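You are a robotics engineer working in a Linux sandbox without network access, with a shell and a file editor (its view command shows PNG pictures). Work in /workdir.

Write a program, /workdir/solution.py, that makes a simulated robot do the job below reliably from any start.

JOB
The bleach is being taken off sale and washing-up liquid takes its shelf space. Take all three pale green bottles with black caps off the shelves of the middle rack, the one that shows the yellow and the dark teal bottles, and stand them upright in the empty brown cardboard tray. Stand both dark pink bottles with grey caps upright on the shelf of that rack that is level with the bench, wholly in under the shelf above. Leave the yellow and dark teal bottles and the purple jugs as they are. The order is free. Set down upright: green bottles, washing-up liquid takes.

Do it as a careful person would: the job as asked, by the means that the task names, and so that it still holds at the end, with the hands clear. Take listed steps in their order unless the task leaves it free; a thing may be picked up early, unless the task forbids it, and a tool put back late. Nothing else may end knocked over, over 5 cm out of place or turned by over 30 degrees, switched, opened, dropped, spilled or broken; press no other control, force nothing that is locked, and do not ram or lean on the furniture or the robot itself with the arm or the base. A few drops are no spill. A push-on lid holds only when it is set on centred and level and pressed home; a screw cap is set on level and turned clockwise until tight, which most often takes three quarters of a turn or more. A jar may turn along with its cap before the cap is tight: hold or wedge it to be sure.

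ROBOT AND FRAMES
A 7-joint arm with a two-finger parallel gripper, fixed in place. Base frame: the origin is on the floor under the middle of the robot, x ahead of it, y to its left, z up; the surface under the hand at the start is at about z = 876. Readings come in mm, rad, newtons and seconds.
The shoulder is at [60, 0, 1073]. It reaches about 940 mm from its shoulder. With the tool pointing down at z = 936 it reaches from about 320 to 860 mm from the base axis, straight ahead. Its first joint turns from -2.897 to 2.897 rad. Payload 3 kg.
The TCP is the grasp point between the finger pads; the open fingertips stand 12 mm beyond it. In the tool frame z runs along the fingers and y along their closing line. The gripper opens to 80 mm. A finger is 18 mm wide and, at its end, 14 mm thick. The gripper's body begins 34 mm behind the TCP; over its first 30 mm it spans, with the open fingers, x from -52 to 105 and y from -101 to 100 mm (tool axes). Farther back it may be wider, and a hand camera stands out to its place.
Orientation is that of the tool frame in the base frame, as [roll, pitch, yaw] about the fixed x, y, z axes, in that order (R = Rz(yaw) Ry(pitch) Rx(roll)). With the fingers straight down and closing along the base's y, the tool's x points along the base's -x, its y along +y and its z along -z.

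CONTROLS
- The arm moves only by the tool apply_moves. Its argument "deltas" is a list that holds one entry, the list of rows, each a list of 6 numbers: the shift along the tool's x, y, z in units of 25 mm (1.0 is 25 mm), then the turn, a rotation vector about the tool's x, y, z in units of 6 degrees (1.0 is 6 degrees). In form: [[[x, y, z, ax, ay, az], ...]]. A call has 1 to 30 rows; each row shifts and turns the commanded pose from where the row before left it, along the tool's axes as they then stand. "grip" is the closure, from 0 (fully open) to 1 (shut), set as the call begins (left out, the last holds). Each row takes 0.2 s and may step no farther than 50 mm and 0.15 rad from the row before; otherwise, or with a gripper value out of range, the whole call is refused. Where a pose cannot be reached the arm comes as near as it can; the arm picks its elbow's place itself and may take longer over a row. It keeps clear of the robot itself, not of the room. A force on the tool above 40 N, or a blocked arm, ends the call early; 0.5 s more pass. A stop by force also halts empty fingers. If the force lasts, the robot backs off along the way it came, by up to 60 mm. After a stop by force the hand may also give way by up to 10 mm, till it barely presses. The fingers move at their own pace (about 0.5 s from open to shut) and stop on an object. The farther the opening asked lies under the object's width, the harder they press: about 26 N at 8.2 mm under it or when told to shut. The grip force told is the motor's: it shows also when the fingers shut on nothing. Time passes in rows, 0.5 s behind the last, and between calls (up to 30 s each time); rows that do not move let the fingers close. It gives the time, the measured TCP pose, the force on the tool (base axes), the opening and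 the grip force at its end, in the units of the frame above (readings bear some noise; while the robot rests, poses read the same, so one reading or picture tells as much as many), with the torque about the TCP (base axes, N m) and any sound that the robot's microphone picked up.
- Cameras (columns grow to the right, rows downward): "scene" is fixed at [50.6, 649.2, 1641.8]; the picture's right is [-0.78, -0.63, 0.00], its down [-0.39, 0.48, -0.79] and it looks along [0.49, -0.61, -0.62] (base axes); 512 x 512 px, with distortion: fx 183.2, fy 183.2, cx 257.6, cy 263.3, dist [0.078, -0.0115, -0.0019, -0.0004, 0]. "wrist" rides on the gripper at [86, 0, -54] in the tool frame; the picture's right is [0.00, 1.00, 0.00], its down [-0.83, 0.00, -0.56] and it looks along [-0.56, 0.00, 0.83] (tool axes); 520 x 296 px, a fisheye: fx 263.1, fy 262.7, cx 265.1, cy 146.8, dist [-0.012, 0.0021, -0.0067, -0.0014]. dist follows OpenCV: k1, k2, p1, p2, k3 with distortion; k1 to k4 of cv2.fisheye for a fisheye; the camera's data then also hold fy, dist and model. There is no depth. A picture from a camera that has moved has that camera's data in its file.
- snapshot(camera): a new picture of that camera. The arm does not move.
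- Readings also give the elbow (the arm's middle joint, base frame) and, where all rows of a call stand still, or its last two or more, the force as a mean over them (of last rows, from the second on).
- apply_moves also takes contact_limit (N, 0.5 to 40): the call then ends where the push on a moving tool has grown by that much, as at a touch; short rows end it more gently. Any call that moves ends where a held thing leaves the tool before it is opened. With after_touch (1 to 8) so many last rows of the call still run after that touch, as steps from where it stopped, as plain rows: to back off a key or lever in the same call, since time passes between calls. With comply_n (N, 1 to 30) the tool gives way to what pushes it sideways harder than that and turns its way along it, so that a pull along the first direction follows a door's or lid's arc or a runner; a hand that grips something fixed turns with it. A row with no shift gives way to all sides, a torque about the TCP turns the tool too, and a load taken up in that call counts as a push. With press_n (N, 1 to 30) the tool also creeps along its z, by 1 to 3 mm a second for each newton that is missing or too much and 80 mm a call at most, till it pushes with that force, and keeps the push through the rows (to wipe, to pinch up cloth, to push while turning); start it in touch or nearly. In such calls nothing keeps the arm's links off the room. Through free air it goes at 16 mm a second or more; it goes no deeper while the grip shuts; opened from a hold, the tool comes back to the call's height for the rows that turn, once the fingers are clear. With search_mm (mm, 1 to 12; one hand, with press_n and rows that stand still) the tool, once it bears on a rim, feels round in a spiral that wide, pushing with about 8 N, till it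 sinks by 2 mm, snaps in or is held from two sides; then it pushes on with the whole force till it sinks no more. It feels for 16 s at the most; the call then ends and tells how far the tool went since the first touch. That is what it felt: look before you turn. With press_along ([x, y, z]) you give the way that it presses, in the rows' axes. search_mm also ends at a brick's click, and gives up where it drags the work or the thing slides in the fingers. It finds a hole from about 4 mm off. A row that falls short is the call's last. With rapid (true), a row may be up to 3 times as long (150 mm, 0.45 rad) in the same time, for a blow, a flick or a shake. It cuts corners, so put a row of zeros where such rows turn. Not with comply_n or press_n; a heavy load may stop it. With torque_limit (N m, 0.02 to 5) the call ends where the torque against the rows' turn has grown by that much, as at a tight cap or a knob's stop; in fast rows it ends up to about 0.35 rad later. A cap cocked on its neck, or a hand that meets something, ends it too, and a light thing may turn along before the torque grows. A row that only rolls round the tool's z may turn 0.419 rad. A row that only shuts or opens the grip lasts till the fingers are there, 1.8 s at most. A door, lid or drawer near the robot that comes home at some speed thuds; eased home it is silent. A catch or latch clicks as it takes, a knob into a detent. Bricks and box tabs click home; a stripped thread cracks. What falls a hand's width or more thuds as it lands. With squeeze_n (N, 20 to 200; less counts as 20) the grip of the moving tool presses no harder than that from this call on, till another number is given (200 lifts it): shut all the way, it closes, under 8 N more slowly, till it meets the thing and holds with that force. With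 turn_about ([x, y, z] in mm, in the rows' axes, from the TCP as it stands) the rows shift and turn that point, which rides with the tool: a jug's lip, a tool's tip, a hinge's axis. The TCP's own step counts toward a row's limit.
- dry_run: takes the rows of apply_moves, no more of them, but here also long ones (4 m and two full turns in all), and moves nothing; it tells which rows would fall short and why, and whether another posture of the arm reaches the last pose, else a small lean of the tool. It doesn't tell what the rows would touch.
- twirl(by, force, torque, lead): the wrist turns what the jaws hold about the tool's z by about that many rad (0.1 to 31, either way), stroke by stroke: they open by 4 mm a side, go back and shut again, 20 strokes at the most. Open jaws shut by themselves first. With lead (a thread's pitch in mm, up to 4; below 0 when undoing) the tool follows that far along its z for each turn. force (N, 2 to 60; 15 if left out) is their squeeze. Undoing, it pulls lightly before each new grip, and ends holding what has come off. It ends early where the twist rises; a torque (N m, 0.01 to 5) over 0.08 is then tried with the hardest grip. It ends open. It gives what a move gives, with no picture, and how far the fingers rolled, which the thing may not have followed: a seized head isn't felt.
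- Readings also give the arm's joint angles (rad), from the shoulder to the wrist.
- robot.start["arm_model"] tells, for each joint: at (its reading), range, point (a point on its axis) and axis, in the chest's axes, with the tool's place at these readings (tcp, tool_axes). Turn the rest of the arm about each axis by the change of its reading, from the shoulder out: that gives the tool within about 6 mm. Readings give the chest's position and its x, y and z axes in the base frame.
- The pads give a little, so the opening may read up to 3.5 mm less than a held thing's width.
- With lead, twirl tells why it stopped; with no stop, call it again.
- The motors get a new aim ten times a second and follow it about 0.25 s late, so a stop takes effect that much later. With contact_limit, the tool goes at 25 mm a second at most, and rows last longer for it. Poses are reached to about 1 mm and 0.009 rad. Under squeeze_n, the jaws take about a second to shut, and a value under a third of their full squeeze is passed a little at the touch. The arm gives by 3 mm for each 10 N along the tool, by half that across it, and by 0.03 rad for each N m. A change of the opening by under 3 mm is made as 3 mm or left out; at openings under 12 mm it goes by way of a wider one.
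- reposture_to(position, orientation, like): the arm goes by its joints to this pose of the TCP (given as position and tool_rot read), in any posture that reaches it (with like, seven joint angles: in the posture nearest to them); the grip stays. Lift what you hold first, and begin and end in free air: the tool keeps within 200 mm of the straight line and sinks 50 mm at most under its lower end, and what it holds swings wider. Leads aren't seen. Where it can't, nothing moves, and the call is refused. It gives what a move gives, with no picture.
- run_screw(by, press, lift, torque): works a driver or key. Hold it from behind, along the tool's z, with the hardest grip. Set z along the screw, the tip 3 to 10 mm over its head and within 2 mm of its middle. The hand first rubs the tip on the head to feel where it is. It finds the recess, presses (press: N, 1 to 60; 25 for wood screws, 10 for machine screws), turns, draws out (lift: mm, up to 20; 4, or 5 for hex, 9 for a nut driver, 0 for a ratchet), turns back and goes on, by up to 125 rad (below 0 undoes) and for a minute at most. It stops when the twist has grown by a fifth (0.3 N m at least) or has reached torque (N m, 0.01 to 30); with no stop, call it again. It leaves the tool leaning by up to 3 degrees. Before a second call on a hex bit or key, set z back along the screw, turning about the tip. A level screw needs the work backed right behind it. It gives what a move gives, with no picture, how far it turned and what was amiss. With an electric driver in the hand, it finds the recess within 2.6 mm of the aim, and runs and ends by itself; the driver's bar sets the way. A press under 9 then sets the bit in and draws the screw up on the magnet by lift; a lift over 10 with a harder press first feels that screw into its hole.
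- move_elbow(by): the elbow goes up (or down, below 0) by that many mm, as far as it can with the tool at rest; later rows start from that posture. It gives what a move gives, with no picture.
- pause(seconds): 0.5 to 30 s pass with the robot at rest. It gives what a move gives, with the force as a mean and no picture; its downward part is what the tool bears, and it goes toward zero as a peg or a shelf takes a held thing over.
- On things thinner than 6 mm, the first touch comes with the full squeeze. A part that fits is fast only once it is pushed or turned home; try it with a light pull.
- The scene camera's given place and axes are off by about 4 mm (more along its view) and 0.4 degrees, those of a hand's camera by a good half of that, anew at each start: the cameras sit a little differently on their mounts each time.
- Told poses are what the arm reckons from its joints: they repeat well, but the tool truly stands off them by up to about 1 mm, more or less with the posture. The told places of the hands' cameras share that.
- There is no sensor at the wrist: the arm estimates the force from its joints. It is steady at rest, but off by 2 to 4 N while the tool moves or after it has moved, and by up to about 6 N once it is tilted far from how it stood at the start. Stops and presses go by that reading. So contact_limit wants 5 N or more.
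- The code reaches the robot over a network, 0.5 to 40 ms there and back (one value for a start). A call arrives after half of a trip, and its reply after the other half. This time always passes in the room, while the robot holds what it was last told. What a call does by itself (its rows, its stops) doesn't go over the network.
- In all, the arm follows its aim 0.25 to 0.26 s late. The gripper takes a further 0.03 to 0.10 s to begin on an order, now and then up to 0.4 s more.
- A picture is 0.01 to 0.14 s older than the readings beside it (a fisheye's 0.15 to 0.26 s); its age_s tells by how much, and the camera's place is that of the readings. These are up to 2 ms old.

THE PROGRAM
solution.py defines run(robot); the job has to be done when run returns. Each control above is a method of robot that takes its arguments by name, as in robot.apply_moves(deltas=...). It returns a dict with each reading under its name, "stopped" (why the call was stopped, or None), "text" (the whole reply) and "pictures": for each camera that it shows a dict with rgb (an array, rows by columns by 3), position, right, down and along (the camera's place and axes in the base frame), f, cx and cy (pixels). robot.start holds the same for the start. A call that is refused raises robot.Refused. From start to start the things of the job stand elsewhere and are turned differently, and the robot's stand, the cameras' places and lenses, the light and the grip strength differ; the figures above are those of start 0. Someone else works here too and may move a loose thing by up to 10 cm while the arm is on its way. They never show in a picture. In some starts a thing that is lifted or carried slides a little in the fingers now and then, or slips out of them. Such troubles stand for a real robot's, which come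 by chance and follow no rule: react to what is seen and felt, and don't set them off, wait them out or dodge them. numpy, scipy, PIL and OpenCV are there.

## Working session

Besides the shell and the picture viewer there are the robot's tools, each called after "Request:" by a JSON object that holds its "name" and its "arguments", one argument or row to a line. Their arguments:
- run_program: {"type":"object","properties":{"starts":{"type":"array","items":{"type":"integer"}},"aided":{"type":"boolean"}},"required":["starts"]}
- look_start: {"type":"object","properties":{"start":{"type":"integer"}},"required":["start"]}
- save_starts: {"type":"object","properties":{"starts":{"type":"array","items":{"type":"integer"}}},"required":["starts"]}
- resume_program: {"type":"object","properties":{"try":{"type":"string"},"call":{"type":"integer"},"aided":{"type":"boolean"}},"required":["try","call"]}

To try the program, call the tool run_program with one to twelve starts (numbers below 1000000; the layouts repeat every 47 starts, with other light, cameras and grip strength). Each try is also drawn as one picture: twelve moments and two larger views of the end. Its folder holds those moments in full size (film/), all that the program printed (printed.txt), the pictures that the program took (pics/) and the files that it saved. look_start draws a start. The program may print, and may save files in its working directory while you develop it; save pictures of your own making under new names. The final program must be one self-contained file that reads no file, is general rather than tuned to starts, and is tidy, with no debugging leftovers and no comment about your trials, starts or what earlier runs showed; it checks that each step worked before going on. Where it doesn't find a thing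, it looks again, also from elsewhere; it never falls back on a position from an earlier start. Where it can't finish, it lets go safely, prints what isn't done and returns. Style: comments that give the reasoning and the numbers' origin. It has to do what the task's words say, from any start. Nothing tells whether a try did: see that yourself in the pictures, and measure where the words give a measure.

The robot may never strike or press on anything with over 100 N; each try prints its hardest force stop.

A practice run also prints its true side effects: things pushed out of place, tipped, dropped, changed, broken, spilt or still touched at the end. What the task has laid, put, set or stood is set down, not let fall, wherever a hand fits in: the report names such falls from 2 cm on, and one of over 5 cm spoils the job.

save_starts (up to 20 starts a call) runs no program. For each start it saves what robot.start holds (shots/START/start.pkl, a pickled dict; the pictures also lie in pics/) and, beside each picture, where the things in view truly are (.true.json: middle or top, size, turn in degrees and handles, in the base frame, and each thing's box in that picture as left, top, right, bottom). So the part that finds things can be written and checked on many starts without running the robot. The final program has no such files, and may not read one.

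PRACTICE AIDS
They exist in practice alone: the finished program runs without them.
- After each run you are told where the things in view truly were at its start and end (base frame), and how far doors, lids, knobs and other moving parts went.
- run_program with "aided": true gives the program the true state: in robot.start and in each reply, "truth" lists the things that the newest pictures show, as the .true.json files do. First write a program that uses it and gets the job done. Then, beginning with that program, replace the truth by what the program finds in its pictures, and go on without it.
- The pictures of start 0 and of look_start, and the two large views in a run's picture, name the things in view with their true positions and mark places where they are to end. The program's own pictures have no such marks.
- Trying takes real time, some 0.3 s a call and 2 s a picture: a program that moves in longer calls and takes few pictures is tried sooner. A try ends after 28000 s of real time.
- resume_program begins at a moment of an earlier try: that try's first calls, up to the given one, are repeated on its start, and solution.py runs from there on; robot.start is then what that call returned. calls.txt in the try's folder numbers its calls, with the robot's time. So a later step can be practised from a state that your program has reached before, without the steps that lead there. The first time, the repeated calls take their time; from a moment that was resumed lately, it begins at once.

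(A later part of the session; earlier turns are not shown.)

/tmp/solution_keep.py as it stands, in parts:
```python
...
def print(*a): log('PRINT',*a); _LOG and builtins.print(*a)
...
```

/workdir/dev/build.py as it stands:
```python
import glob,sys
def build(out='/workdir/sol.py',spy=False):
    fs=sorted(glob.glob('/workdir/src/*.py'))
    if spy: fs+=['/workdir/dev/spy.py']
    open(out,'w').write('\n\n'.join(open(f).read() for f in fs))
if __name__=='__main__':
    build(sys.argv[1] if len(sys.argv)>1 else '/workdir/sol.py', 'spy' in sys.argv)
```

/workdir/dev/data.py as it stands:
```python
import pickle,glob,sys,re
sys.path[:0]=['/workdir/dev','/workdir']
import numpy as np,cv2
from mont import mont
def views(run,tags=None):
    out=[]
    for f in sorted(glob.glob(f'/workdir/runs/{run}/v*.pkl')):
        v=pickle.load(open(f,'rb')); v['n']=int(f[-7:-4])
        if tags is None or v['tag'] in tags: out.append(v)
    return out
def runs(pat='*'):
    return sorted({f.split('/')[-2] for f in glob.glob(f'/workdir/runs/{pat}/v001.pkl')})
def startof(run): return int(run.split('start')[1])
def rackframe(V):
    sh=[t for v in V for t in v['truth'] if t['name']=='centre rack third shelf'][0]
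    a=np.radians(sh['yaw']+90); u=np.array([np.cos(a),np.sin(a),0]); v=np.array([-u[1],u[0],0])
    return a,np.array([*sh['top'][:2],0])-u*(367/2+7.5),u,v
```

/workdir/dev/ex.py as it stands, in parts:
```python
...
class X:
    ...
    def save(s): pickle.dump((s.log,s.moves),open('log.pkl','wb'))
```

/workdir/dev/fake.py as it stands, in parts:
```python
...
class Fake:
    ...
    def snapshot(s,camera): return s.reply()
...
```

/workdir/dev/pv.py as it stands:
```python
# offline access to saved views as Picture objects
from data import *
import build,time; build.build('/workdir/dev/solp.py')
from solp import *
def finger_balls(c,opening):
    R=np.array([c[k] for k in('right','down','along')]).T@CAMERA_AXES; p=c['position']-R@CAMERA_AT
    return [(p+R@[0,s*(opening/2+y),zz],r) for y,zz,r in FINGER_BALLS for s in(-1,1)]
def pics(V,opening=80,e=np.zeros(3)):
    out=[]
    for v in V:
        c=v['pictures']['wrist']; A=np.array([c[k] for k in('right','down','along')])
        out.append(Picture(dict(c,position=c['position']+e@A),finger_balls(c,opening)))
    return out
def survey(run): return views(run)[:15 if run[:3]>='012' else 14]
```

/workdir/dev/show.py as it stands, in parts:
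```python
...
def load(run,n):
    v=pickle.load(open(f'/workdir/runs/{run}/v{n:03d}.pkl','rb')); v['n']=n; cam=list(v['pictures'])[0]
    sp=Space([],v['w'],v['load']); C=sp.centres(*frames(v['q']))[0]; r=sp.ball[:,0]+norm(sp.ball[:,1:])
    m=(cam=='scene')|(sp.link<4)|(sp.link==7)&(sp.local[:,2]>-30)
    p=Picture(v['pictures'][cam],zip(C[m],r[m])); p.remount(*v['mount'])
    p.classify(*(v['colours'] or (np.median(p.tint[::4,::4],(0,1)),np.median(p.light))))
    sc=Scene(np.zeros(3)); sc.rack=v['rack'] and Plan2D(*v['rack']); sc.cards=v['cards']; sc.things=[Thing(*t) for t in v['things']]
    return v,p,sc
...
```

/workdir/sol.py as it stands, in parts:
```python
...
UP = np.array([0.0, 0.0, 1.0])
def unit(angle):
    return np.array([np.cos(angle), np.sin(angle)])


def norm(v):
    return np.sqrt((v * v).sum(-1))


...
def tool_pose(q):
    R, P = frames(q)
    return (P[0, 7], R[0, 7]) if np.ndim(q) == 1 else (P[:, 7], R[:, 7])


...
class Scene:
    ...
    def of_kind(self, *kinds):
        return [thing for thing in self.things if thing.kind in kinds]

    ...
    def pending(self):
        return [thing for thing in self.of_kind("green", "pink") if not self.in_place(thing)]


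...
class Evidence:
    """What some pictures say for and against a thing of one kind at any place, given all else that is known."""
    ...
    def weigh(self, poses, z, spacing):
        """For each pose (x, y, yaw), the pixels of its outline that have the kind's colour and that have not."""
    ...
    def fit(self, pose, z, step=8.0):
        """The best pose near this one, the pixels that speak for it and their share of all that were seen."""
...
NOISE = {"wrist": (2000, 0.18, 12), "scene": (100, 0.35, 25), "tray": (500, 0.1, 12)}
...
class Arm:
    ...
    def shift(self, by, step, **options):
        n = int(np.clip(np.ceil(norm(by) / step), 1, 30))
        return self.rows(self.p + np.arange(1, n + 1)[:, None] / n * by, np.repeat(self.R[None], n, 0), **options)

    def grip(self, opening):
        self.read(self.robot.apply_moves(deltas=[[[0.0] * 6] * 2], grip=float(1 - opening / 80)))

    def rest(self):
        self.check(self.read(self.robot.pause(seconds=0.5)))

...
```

```bash
cd /workdir && cp sol.py solution.py && cat >> solution.py <<'E'


def run(robot):
    arm=Arm(robot)
    n=[0]
    def show(tag):
        r=robot.snapshot(camera='wrist'); n[0]+=1
        cv2.imwrite(f'w{n[0]}.png',r['pictures']['wrist']['rgb'][::-1,::-1,::-1])
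        print(tag,np.round(arm.p),arm.width,[(t['name'][-3:],np.round((np.array(t['centre'])-arm.p)@arm.R,1).tolist(),t['tilt']) for t in r.get('truth',[]) if t['name'].startswith('washing-up liquid') and norm(np.array(t['centre'])-arm.p)<200],arm.force)
    show('start')
    for w in (36,44,54,62,80):
        arm.grip(w); arm.rest(); show('open')
    arm.shift(-20*arm.R[:,2],5); show('back')
E
```

```text
(no output)
```

Request:
{"name": "resume_program", "arguments": {
  "try": "022_start71",
  "call": 374,
  "aided": true
}}

```text
start 71: the program ran to its end; ended at 557 s after 18 calls; force stops 0; side effects: none; picture: runs/024_start71/film.png
truly, at the start (base frame, mm): bleach bottle middle [455.0, -554.0, 976.0], turned 138.0 degrees; tray top [549.0, 13.0, 880.0], turned -44.0 degrees; bleach bottle middle [805.0, -431.0, 976.0], turned 25.0 degrees; bleach bottle middle [702.0, -286.0, 1350.0], turned 104.0 degrees; washing-up liquid bottle middle [170.0, -404.0, 982.0], turned 4.0 degrees; centre rack third shelf top [759.0, -314.0, 876.0], turned -135.0 degrees; washing-up liquid bottle middle [717.0, 314.0, 982.0], turned 1.0 degrees; lemon washing powder box middle [613.0, -240.0, 1713.0], turned -135.0 degrees; lemon washing powder box middle [503.0, -347.0, 1713.0], turned -134.0 degrees; bathroom cleaner cap middle [741.0, -152.0, 1475.0], turned -133.0 degrees; bleach cap middle [702.0, -286.0, 1446.0], turned 104.0 degrees; lemon washing powder box middle [721.0, -129.0, 1713.0], turned -135.0 degrees; bathroom cleaner bottle middle [741.0, -152.0, 1363.0], turned -133.0 degrees; floor cleaner jug middle [420.0, -467.0, 1371.0], turned -143.0 degrees
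truly, at the end (base frame, mm): bleach bottle middle [648.0, -16.0, 980.0], turned 150.0 degrees; tray top [549.0, 13.0, 880.0], turned -43.0 degrees; bleach bottle middle [580.0, 49.0, 980.0], turned 10.0 degrees; bleach bottle middle [581.0, -91.0, 980.0], turned 162.0 degrees; washing-up liquid bottle middle [742.0, -182.0, 982.0], turned 82.0 degrees; centre rack third shelf top [759.0, -314.0, 876.0], turned -135.0 degrees; washing-up liquid bottle middle [472.0, -450.0, 982.0], turned -126.0 degrees; washing-up liquid cap middle [742.0, -182.0, 1084.0], turned 82.0 degrees; toilet cleaner cap middle [830.0, -96.0, 1070.0], turned -141.0 degrees; bleach cap middle [581.0, -91.0, 1076.0], turned 162.0 degrees; toilet cleaner bottle middle [814.0, -109.0, 969.0], turned -141.0 degrees; bleach cap middle [648.0, -16.0, 1076.0], turned 150.0 degrees; floor cleaner cap middle [566.0, -349.0, 1115.0], turned -143.0 degrees; bathroom cleaner cap middle [955.0, -238.0, 1101.0], turned -137.0 degrees; floor cleaner jug middle [561.0, -353.0, 997.0], turned -143.0 degrees; bathroom cleaner bottle middle [955.0, -238.0, 989.0], turned -137.0 degrees
truly, parts that move: spray bottle trigger turns from 0 (shut) to 20 (open) degrees: -0 at the start, -0 to -0 on the way, -0 at the end
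start [ 738. -185. 1079.] 30.4 [('tle', [82.7, -1.0, 48.7], 1), ('cap', [-6.7, -0.3, -0.5], 1)] [ 0.1 -0.8  4.4]
open [ 738. -185. 1079.] 35.7 [('tle', [84.0, 3.5, 46.1], 1), ('cap', [-4.6, 1.4, -4.4], 1)] [ 0.6 -0.7  3.4]
open [ 738. -185. 1079.] 43.8 [('tle', [83.0, 5.6, 47.5], 0), ('cap', [-5.8, 5.0, -2.5], 0)] [ 0.9 -0.7  3.2]
open [ 738. -185. 1079.] 53.5 [('tle', [83.9, 5.6, 48.0], 0), ('cap', [-5.0, 5.0, -2.0], 0)] [ 1.  -0.8  3.3]
open [ 738. -185. 1079.] 61.6 [('tle', [83.9, 5.5, 48.0], 0), ('cap', [-5.0, 5.0, -2.0], 0)] [ 0.9 -0.7  3.1]
open [ 738. -185. 1079.] 79.4 [('tle', [83.9, 5.6, 48.0], 0), ('cap', [-5.0, 5.0, -2.0], 0)] [ 0.9 -0.7  3.1]
back [ 725. -174. 1088.] 79.4 [('tle', [83.6, 6.3, 68.1], 0), ('cap', [-5.3, 5.7, 18.1], 0)] [ 0.7 -0.9  2.7]
```

```bash
cd /workdir && python3 -c "
import cv2,numpy as np
ims=[cv2.imread(f'runs/024_start71/w{i}.png') for i in (1,2,3,5)]
ims=[cv2.resize(i[:200,110:410],None,fx=2,fy=2,interpolation=cv2.INTER_CUBIC) for i in ims]
ims=[(255*(i/255)**.6).astype(np.uint8) for i in ims]
cv2.imwrite('pics/t.png',np.vstack([np.hstack(ims[:2]),np.hstack(ims[2:])]))"
```

```text
(no output)
```

View /workdir/pics/t.png

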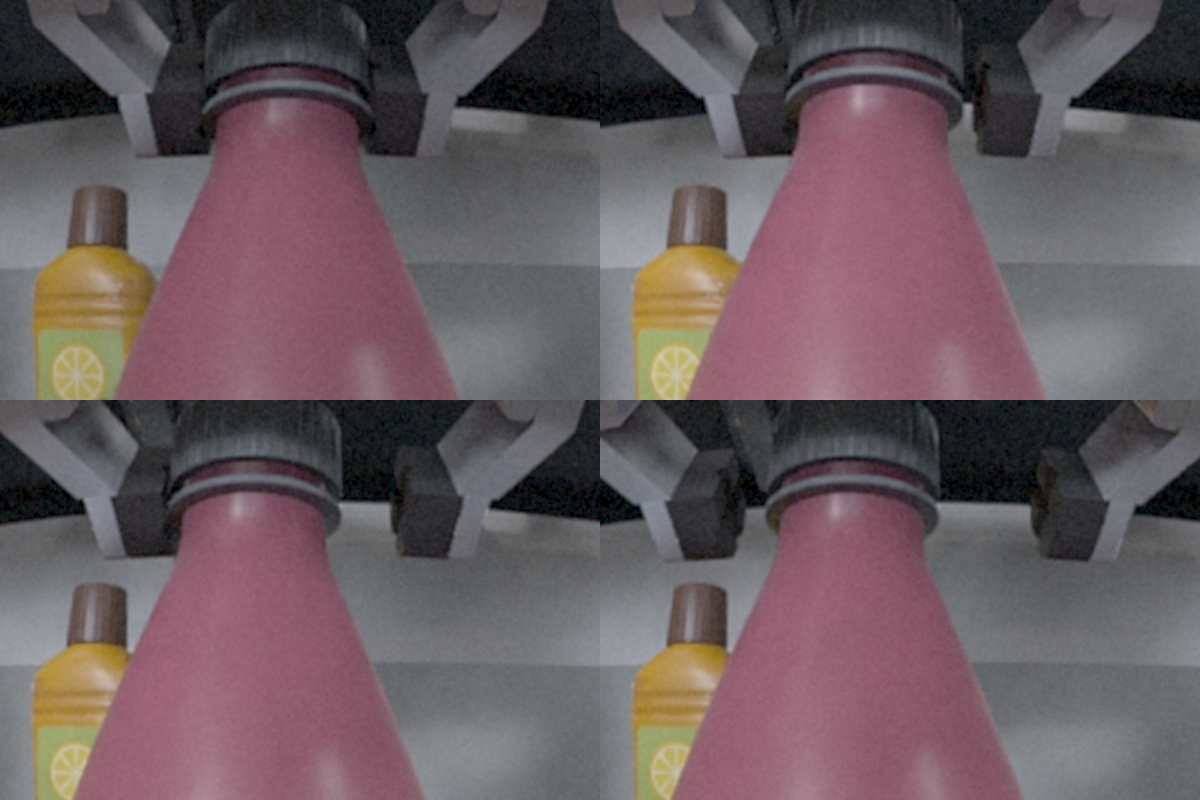

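```bash
cd /workdir && python3 -c "
import pickle
v=pickle.load(open('runs/022_start71/v110.pkl','rb'))
for t in v['truth']:
    if 'washing-up' in t['name'] or 'bleach' in t['name']: print(t)
v=pickle.load(open('runs/022_start71/v068.pkl','rb'))
for t in v['truth']:
    if 'washing-up' in t['name'] or 'bleach' in t['name']: print(t)
"
cat > dev/t29.py <<'E'
# how far bottles end from where the TCP put them
from show import *
import glob,os,re
np.set_printoptions(suppress=True,precision=1,linewidth=200)
for r in sorted(glob.glob('/workdir/runs/*/trace.txt')):
    run=r.split('/')[-2]; T=np.loadtxt(r,usecols=range(16))
    puts=[T[i] for i in range(len(T)-1) if T[i,15] and not T[i+1,15] and T[i,14]>20]
    V=[pickle.load(open(f,'rb')) for f in sorted(glob.glob(f'/workdir/runs/{run}/v*.pkl'))]
    out=[]
    for row in puts:
        p,A=tool_pose(row[1:8]); p=row[8:11]
        for v in V:
            if v['t']>row[0]+1:
                c=[t for t in v['truth'] if t['name'] in('bleach bottle','washing-up liquid bottle') and norm(np.array(t['centre'][:2])-p[:2])<40 and t['centre'][2]<1100]
                if c:
                    d=np.array(c[0]['centre'])-p; d[2]=0
                    out.append(f"{c[0]['name'][0]}{-np.degrees(np.arcsin(A[2,2])):.0f}:({d@np.cross(A[:,1],UP):.0f},{d@A[:,1]:.0f})"); break
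    print(run,*out)
E
cd dev; export OMP_NUM_THREADS=1; python3 t29.py
```

```text
{'name': 'bleach bottle', 'centre': [648.0, -16.0, 980.0], 'size': [70.0, 70.0, 201.0], 'yaw': 150.0, 'tilt': 0, 'foot_top_z': [880.0, 1081.0]}
{'name': 'bleach bottle', 'centre': [580.0, 49.0, 980.0], 'size': [70.0, 70.0, 201.0], 'yaw': 10.0, 'tilt': 0, 'foot_top_z': [880.0, 1081.0]}
{'name': 'bleach bottle', 'centre': [581.0, -91.0, 980.0], 'size': [70.0, 70.0, 201.0], 'yaw': 162.0, 'tilt': 0, 'foot_top_z': [880.0, 1081.0]}
{'name': 'washing-up liquid bottle', 'centre': [170.0, -404.0, 997.0], 'size': [66.0, 66.0, 213.0], 'yaw': 4.0, 'tilt': 0, 'foot_top_z': [890.0, 1104.0]}
{'name': 'washing-up liquid bottle', 'centre': [472.0, -450.0, 982.0], 'size': [66.0, 66.0, 213.0], 'yaw': -126.0, 'tilt': 0, 'foot_top_z': [876.0, 1089.0]}
{'name': 'washing-up liquid cap', 'centre': [169.0, -403.0, 1099.0], 'size': [32.0, 32.0, 16.0], 'yaw': 4.0, 'tilt': 0, 'foot_top_z': [1091.0, 1107.0]}
{'name': 'washing-up liquid cap', 'centre': [472.0, -450.0, 1084.0], 'size': [32.0, 32.0, 16.0], 'yaw': -126.0, 'tilt': 0, 'foot_top_z': [1076.0, 1092.0]}
{'name': 'bleach bottle', 'centre': [648.0, -16.0, 980.0], 'size': [70.0, 70.0, 201.0], 'yaw': 150.0, 'tilt': 0, 'foot_top_z': [880.0, 1081.0]}
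{'name': 'bleach bottle', 'centre': [691.0, -254.0, 977.0], 'size': [70.0, 70.0, 201.0], 'yaw': -3.0, 'tilt': 0, 'foot_top_z': [876.0, 1078.0]}
{'name': 'bleach bottle', 'centre': [702.0, -286.0, 1350.0], 'size': [70.0, 70.0, 201.0], 'yaw': 104.0, 'tilt': 0, 'foot_top_z': [1250.0, 1451.0]}
{'name': 'washing-up liquid bottle', 'centre': [717.0, 314.0, 982.0], 'size': [66.0, 66.0, 213.0], 'yaw': 1.0, 'tilt': 0, 'foot_top_z': [876.0, 1089.0]}
{'name': 'bleach cap', 'centre': [691.0, -254.0, 1072.0], 'size': [31.0, 31.0, 20.0], 'yaw': -3.0, 'tilt': 0, 'foot_top_z': [1062.0, 1082.0]}
{'name': 'bleach cap', 'centre': [648.0, -16.0, 1076.0], 'size': [31.0, 31.0, 20.0], 'yaw': 150.0, 'tilt': 0, 'foot_top_z': [1065.0, 1086.0]}
022_start55 b10:(-2,0) b4:(-2,-0) b29:(2,-3) w29:(3,1) w4:(3,1)
022_start59 b4:(3,-3) b4:(1,0) b10:(-0,-0) w4:(0,-2) w22:(1,3)
022_start61 b10:(8,6) b16:(-2,2) b29:(-1,0) w4:(4,0) w16:(3,-2)
022_start64 b16:(-2,3) w29:(-0,2) w4:(1,-1)
022_start65 b16:(-3,-0) b10:(-1,2) b16:(-1,-1) w22:(4,-0) w4:(2,-1)
022_start66 b4:(-2,2) b4:(-0,-4) w22:(-2,-1) w4:(3,-1)
022_start67 b4:(-4,1) b29:(-0,1) w29:(-1,-1) w4:(2,0)
022_start68 b10:(0,-1) b16:(-2,1) w22:(0,-8) w22:(3,2)
022_start70 b10:(0,0) b16:(0,-1) w29:(0,1) w4:(-0,0) b10:(-1,3)
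022_start71 b16:(-6,-1) b22:(-2,1) b16:(-5,4) w4:(-1,0) w29:(2,17) b85:(-2,-1) b85:(-3,2) b85:(-3,-2)
```

```bash
cd /workdir && cat > dev/moved.py <<'E'
# things that stand somewhere new, other than where the hand let go of them
from show import *
import glob,os,re
np.set_printoptions(suppress=True,precision=0,linewidth=200)
for r in sum([sorted(glob.glob('/workdir/runs/'+a)) for a in sys.argv[1:]],[]):
    fs=sorted(glob.glob(r+'/v*.pkl')); seen={}; out=[]; tcps=[]
    for f in fs:
        v=pickle.load(open(f,'rb'))
        if 'q' not in v or not v.get('truth'): continue
        p=tool_pose(v['q'])[0]; tcps.append(p); new={}
        for t in v['truth']:
            if 'cap' in t['name']: continue
            c=np.array(t.get('centre') or t['top']); old=seen.setdefault(t['name'],[])
            if old and 4<min(norm(o-c) for o in old)<104 and not (v['w']<40 and norm(c[:2]-p[:2])<60) and t['name'] not in ('price card',):
                o=min(old,key=lambda o:norm(o-c))
                if not any(norm(o-np.array(x.get('centre') or x['top']))<2 for x in v['truth']) and (t['name'] not in('bleach bottle','washing-up liquid bottle') or any(norm(o-k)<2 for k in first.get(t['name'],[]))):
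                    out.append(f"{f[-7:-4]} {t['name']} {o}->{c} tcp {p}")
            if not any(norm(o-c)<2 for o in old): new.setdefault(t['name'],[]).append(c)
        for k in new: seen[k]+=new[k]
        if len(tcps)<=15: first={k:list(x) for k,x in seen.items()}
    print(os.path.basename(r),len(fs),*out,sep='\n   ' if out else ' ')
E
cd dev; export OMP_NUM_THREADS=1; python3 moved.py '01[1-7]*' '022*' 2>&1 | cut -c1-170 | head -120
```

```text
011_start0 47
011_start1 42
011_start10 42
011_start13 42
011_start14 42
011_start4 42
011_start5 42
011_start6 43
012_start11 16
012_start12 16
012_start15 16
012_start16 16
012_start17 16
012_start19 16
012_start2 16
012_start21 16
012_start23 16
012_start27 16
012_start36 16
012_start8 16
013_start0 63
013_start3 65
014_start48 63
014_start51 63
014_start52 63
014_start53 68
014_start54 65
014_start56 82
014_start57 81
014_start60 62
015_start49 16
015_start55 16
015_start56 16
015_start58 16
015_start59 16
015_start61 16
015_start62 16
015_start63 16
016_start56 89
017_start49 90
017_start55
   111
   051 bleach bottle [ 678.  122. 1350.]->[ 651.  102. 1350.] tcp [ 629.   80. 1470.]
017_start58 90
017_start59 118
017_start61 164
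017_start62 95
017_start63 92
022_start55 101
022_start59 104
022_start61 120
022_start64 88
022_start65
   126
   030 bleach bottle [589. 630. 976.]->[560. 638. 976.] tcp [ 526.  640. 1094.]
022_start66 86
022_start67
   179
   028 bleach bottle [610. 655. 976.]->[609. 659. 976.] tcp [ 611.  653. 1092.]
022_start68 86
022_start70 100
022_start71
   217
   151 tray [549.  13. 880.]->[533.  -2. 880.] tcp [ 531. -116. 1165.]
   151 bleach tray [549.  13. 906.]->[533.  -2. 906.] tcp [ 531. -116. 1165.]
```

```bash
cd /workdir && grep -h DOUBT runs/022*/log.txt | cut -c1-200; cat > dev/t30.py <<'E'
# accuracy of single wrist picture fits at close range
from show import *
import glob,os
np.set_printoptions(suppress=True,precision=1,linewidth=200)
N={'bleach bottle':'green','washing-up liquid bottle':'pink'}
rows=[]
for r in sorted(glob.glob('/workdir/runs/022*')):
    run=os.path.basename(r)
    for f in sorted(glob.glob(r+'/v*.pkl')):
        v=pickle.load(open(f,'rb'))
        if v['tag'] not in('check','hang') or 'wrist' not in v['pictures']: continue
        tcp,A=tool_pose(v['q'])
        T=[t for t in v['truth'] if t['name'] in N and norm(np.array(t['centre'][:2])-tcp[:2])<110 and t['foot_top_z'][0] in(876,1250) and abs(tcp[2]-t['centre'][2]-100)<100]
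        if not T: continue
        v,p,sc=load(run,int(f[-7:-4])); t=T[0]; c=np.array(t['centre'][:2])
        th=min(sc.of_kind(N[t['name']]),key=lambda x:norm(x.xy-c))
        ev=Evidence(sc,[p],th.kind,th)
        (pro,),(con,)=ev.weigh(th.pose[None],th.z,8.0); (p5,),(c5,)=ev.weigh(th.pose[None],th.z,5.0);(p3,),(c3,)=ev.weigh(th.pose[None],th.z,3.0)
        pose,px,sh=ev.fit(th.pose,th.z); (q3,),(d3,)=ev.weigh(pose[None],th.z,3.0)
        z=A[:2,2]/norm(A[:2,2]); e=pose[:2]-c
        rows.append((th.kind=='pink',norm(c-tcp[:2]),-np.degrees(np.arcsin(A[2,2])),e@z,np.cross(z,e),sh,(px*(2-1/sh)-pro+con)/(pro+con+1),(px*(2-1/sh)-p5+c5)/(p5+c5+1),(q3-d3-p3+c3)/(p3+c3+1),int(run[-2:]),v['n']))
rows=np.array(rows); np.save('/tmp/close.npy',rows)
for k in (0,1):
    for lo,hi in((0,15),(15,50),(50,110)):
        m=(rows[:,0]==k)&(rows[:,1]>=lo)&(rows[:,1]<hi); x=rows[m]
        print(k,lo,hi,m.sum(),'along',np.percentile(x[:,3],[0,10,50,90,100]),'side',np.percentile(x[:,4],[0,50,100]),'share',np.percentile(x[:,5],[0,50]).round(2).tolist(),'gains',x[:,6:9].max(0).round(2).tolist())
print(rows[np.abs(rows[:,3])>9].round(2).tolist())
E
cd dev; export OMP_NUM_THREADS=1; python3 t30.py 2>&1 | grep -v -i deprec
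```

```text
 310.3 DOUBT wrist 67  tcp [ -84. -424.] 1123.1 about [-116. -464.] now [('pink', [-95.0, -472.0], 'err 16.6')]
 194.5 DOUBT wrist 34  tcp [-44. 291.] 1114.0 about [-98. 323.] now [('pink', [-87.0, 333.0], 'err 13.5')]
 434.2 DOUBT scene 68  tcp [306. -59.] 1095.8 about [306. -59.] now []
 717.2 DOUBT scene 151 held tcp [-111.  -20.] 1165.0 about [-237.  125.] now [('tray', [-234.0, 106.0], 'err 50.3')]
  rows.append((th.kind=='pink',norm(c-tcp[:2]),-np.degrees(np.arcsin(A[2,2])),e@z,np.cross(z,e),sh,(px*(2-1/sh)-pro+con)/(pro+con+1),(px*(2-1/sh)-p5+c5)/(p5+c5+1),(q3-d3-p3+c3)/(p3+c3+1),int(run[-2:]),v['n']))
/workdir/dev/t30.py:21: RuntimeWarning: divide by zero encountered in scalar divide
  rows.append((th.kind=='pink',norm(c-tcp[:2]),-np.degrees(np.arcsin(A[2,2])),e@z,np.cross(z,e),sh,(px*(2-1/sh)-pro+con)/(pro+con+1),(px*(2-1/sh)-p5+c5)/(p5+c5+1),(q3-d3-p3+c3)/(p3+c3+1),int(run[-2:]),v['n']))
/workdir/dev/t30.py:21: RuntimeWarning: invalid value encountered in scalar multiply
  rows.append((th.kind=='pink',norm(c-tcp[:2]),-np.degrees(np.arcsin(A[2,2])),e@z,np.cross(z,e),sh,(px*(2-1/sh)-pro+con)/(pro+con+1),(px*(2-1/sh)-p5+c5)/(p5+c5+1),(q3-d3-p3+c3)/(p3+c3+1),int(run[-2:]),v['n']))
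0 0 15 73 along [-4.  -2.  -0.1  3.6  9.7] side [-5.  -0.4  2. ] share [0.0, 0.76] gains [nan, nan, 0.06]
0 15 50 29 along [-8.1 -3.3  0.7  3.   5.6] side [-3.3 -0.7  2.8] share [0.76, 0.84] gains [0.14, 0.11, 0.06]
0 50 110 42 along [-9.6 -2.4  0.2  3.9  5.4] side [-9.6 -0.4  6.4] share [0.0, 0.87] gains [nan, nan, 0.78]
1 0 15 50 along [-4.6 -2.8 -0.   4.1  9.2] side [-1.9  0.   4.3] share [0.0, 0.91] gains [nan, nan, 0.19]
1 15 50 29 along [-13.2  -5.    2.6  10.2  15.4] side [-7.6 -0.3  7.9] share [0.0, 0.94] gains [nan, nan, 0.27]
1 50 110 15 along [-6.  -4.1 -1.2  3.1 11.8] side [-1.9 -0.1  6.7] share [0.0, 0.93] gains [nan, nan, 0.17]
[[0.0, 109.46, -2.19, -9.58, -9.57, 0.0, nan, nan, 0.78, 55.0, 36.0], [1.0, 48.51, 33.61, 15.35, -6.37, 0.93, 0.32, 0.38, 0.16, 61.0, 67.0], [1.0, 61.78, 43.09, 11.77, 6.69, 0.93, 0.33, 0.31, 0.17, 64.0, 34.0], [1.0, 38.86, 34.4, 10.82, -1.03, 0.95, 0.06, 0.06, 0.06, 64.0, 55.0], [1.0, 34.43, 19.35, 12.19, 0.27, 0.98, 0.01, 0.06, 0.03, 64.0, 69.0], [1.0, 46.39, 0.21, 10.07, 7.89, 0.96, 0.18, 0.07, 0.1, 65.0, 107.0], [1.0, 3.31, 21.83, 9.15, 0.78, 0.96, -0.03, 0.02, 0.01, 66.0, 55.0], [1.0, 21.66, 36.92, -13.2, -3.42, 0.94, 0.13, 0.08, 0.05, 68.0, 68.0], [1.0, 49.91, 42.28, 9.72, 3.25, 0.84, 0.22, 0.13, 0.04, 70.0, 52.0], [0.0, 11.11, 19.84, 9.74, -2.97, 0.87, 0.07, 0.1, 0.05, 71.0, 66.0]]
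```

```bash
cd /workdir && cat > dev/t31.py <<'E'
# check thresholds with the fine comparison
from show import *
import glob,os,warnings; warnings.simplefilter('ignore')
np.set_printoptions(suppress=True,precision=2,linewidth=200)
rg=np.random.default_rng(0); rows=[]
for r in sorted(glob.glob('/workdir/runs/022*'))[int(sys.argv[1])::2]:
    run=os.path.basename(r)
    for f in sorted(glob.glob(r+'/v*.pkl')):
        v=pickle.load(open(f,'rb'))
        if v['tag'] not in('check','tray') or (run[-2:]=='71' and v['t']>600) or (run[-2:]=='67' and v['t']>176): continue
        v,p,sc=load(run,int(f[-7:-4])); cam=list(v['pictures'])[0]; tcp=tool_pose(v['q'])[0]
        held=None
        if v['load']:
            # the held thing is the one whose place is empty in truth
            c=[t for t in sc.pending() if not any(norm(np.array(x['centre'][:2])-t.xy)<15 and abs(x['foot_top_z'][0]-t.z)<3 for x in v['truth'] if 'centre' in x and 'foot_top_z' in x)]
        else: c=[]
        for th in sc.pending()+sc.of_kind('tray')*(cam=='scene'):
            if th in c or (v['w']==0): continue
            key='tray' if th.kind=='tray' else cam
            ev=Evidence(sc,[p],th.kind,th,*c)
            for off in (0,30):
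                old=th.pose+np.r_[off*unit(rg.uniform(0,7)),0]
                (pro,),(con,)=ev.weigh(old[None],th.z,8.0)
                if pro+con<NOISE[key][0]: continue
                pose,px,sh=ev.fit(old,th.z)
                a,b=ev.weigh(np.array([old,pose]),th.z,2.0)
                rows.append((list(NOISE).index(key),off,sh,np.diff(a-b)[0]/(a+b)[0],norm((pose-old)*[1,1,100*(th.kind=='tray')]),norm(th.xy-tcp[:2]),int(run[-2:]),v['n'],(a+b)[0]))
np.save(f'/tmp/thr{sys.argv[1]}.npy',np.array(rows))
E
cd dev; export OMP_NUM_THREADS=1; (python3 t31.py 0 & python3 t31.py 1; wait); python3 -c "
import numpy as np
np.set_printoptions(suppress=True,precision=2,linewidth=200)
r=np.vstack([np.load('/tmp/thr0.npy'),np.load('/tmp/thr1.npy')])
for k,(g,w) in enumerate([(.18,12),(.35,25),(.1,12)]):
    a=r[(r[:,0]==k)&(r[:,1]==0)]; b=r[(r[:,0]==k)&(r[:,1]>0)]
    print(k,len(a),'min share',np.sort(a[:,2])[:4],'found',((b[:,2]<.3)|(b[:,3]>g)&(b[:,4]>w)).mean())
    a=a[a[:,4]>w]; print(a[np.argsort(-a[:,3])[:5]])
"
```

```text
Traceback (most recent call last):
  File "/workdir/dev/t31.py", line 11, in <module>
    v,p,sc=load(run,int(f[-7:-4])); cam=list(v['pictures'])[0]; tcp=tool_pose(v['q'])[0]
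           ~~~~^^^^^^^^^^^^^^^^^^^
  File "/workdir/dev/show.py", line 5, in load
    sp=Space([],v['w'],v['load']); C=sp.centres(*frames(v['q']))[0]; r=sp.ball[:,0]+norm(sp.ball[:,1:])
       ^^^^^
NameError: name 'Space' is not defined
Traceback (most recent call last):
  File "/workdir/dev/t31.py", line 26, in <module>
    a,b=ev.weigh(np.array([old,pose]),th.z,2.0)
        ~~~~~~~~^^^^^^^^^^^^^^^^^^^^^^^^^^^^^^^
  File "/workdir/dev/solp.py", line 898, in weigh
    seen = picture.sample(layer, points)
  File "/workdir/dev/solp.py", line 702, in sample
    return cv2.remap(layer, *self.pixels(points), cv2.INTER_LINEAR)
           ~~~~~~~~~^^^^^^^^^^^^^^^^^^^^^^^^^^^^^^^^^^^^^^^^^^^^^^^
cv2.error: OpenCV(4.12.0) /io/opencv/modules/imgproc/src/imgwarp.cpp:1713: error: (-215:Assertion failed) dst.cols < SHRT_MAX && dst.rows < SHRT_MAX && src.cols < SHRT_MAX && src.rows < SHRT_MAX in function 'remap'

Traceback (most recent call last):
  File "<string>", line 4, in <module>
    r=np.vstack([np.load('/tmp/thr0.npy'),np.load('/tmp/thr1.npy')])
                 ~~~~~~~^^^^^^^^^^^^^^^^^
FileNotFoundError: [Errno 2] No such file or directory: '/tmp/thr0.npy'
```

```bash
cd /workdir && head -20 dev/pv.py; sed -i 's/th.z,2.0)/th.z,2.5)/' dev/t31.py; cd dev; export OMP_NUM_THREADS=1; (python3 t31.py 0 & sleep 5; python3 t31.py 1; wait); cat > t31b.py <<'E'
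import numpy as np
np.set_printoptions(suppress=True,precision=2,linewidth=200)
r=np.vstack([np.load('/tmp/thr0.npy'),np.load('/tmp/thr1.npy')])
for k,(g,w) in enumerate([(.18,12),(.35,25),(.1,12)]):
    a=r[(r[:,0]==k)&(r[:,1]==0)]; b=r[(r[:,0]==k)&(r[:,1]>0)]
    print(k,len(a),'min share',np.sort(a[:,2])[:4],'found',((b[:,2]<.3)|(b[:,3]>g)&(b[:,4]>w)).mean())
    a=a[a[:,4]>w]; print(a[np.argsort(-a[:,3])[:5]])
E
python3 t31b.py
```

```text
# offline access to saved views as Picture objects
from data import *
import build,time; build.build('/workdir/dev/solp.py')
from solp import *
def finger_balls(c,opening):
    R=np.array([c[k] for k in('right','down','along')]).T@CAMERA_AXES; p=c['position']-R@CAMERA_AT
    return [(p+R@[0,s*(opening/2+y),zz],r) for y,zz,r in FINGER_BALLS for s in(-1,1)]
def pics(V,opening=80,e=np.zeros(3)):
    out=[]
    for v in V:
        c=v['pictures']['wrist']; A=np.array([c[k] for k in('right','down','along')])
        out.append(Picture(dict(c,position=c['position']+e@A),finger_balls(c,opening)))
    return out
def survey(run): return views(run)[:15 if run[:3]>='012' else 14]
0 211 min share [0.49 0.59 0.7  0.71] found 0.9414634146341463
[[   0.      0.      0.93    0.17   22.39   51.43   61.     67.   6979.18]
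 [   0.      0.      0.73    0.13   12.02  149.39   59.     20.   3071.93]
 [   0.      0.      0.83    0.12   13.34  163.96   65.     46.   2839.3 ]
 [   0.      0.      0.93    0.12   15.21   62.5    64.     34.   9713.8 ]
 [   0.      0.      0.73    0.1    19.14  341.62   64.     55.   2240.88]]
1 729 min share [0.47 0.5  0.56 0.57] found 0.7306064880112835
[[  1.     0.     0.5    0.27  33.14 499.46  64.    51.   113.42]
 [  1.     0.     0.89   0.21  31.32 270.44  71.    58.   344.38]
 [  1.     0.     0.89   0.21  30.84 355.32  71.    73.   343.78]
 [  1.     0.     0.89   0.21  31.32 167.69  71.    56.   344.51]
 [  1.     0.     0.9    0.21  31.32 393.37  71.    43.   343.66]]
2 299 min share [0.74 0.74 0.74 0.75] found 0.9735099337748344
[[  2.     0.     0.92   0.01  30.35  86.14  61.    45.   663.52]
 [  2.     0.     0.75   0.01  13.49 499.16  61.    94.   761.95]
 [  2.     0.     0.74  -0.    12.73 488.25  61.    93.   753.69]
 [  2.     0.     0.74  -0.01  12.25 590.84  61.    91.   770.5 ]
 [  2.     0.     0.75  -0.01  31.64  48.24  66.    32.   614.92]]
```

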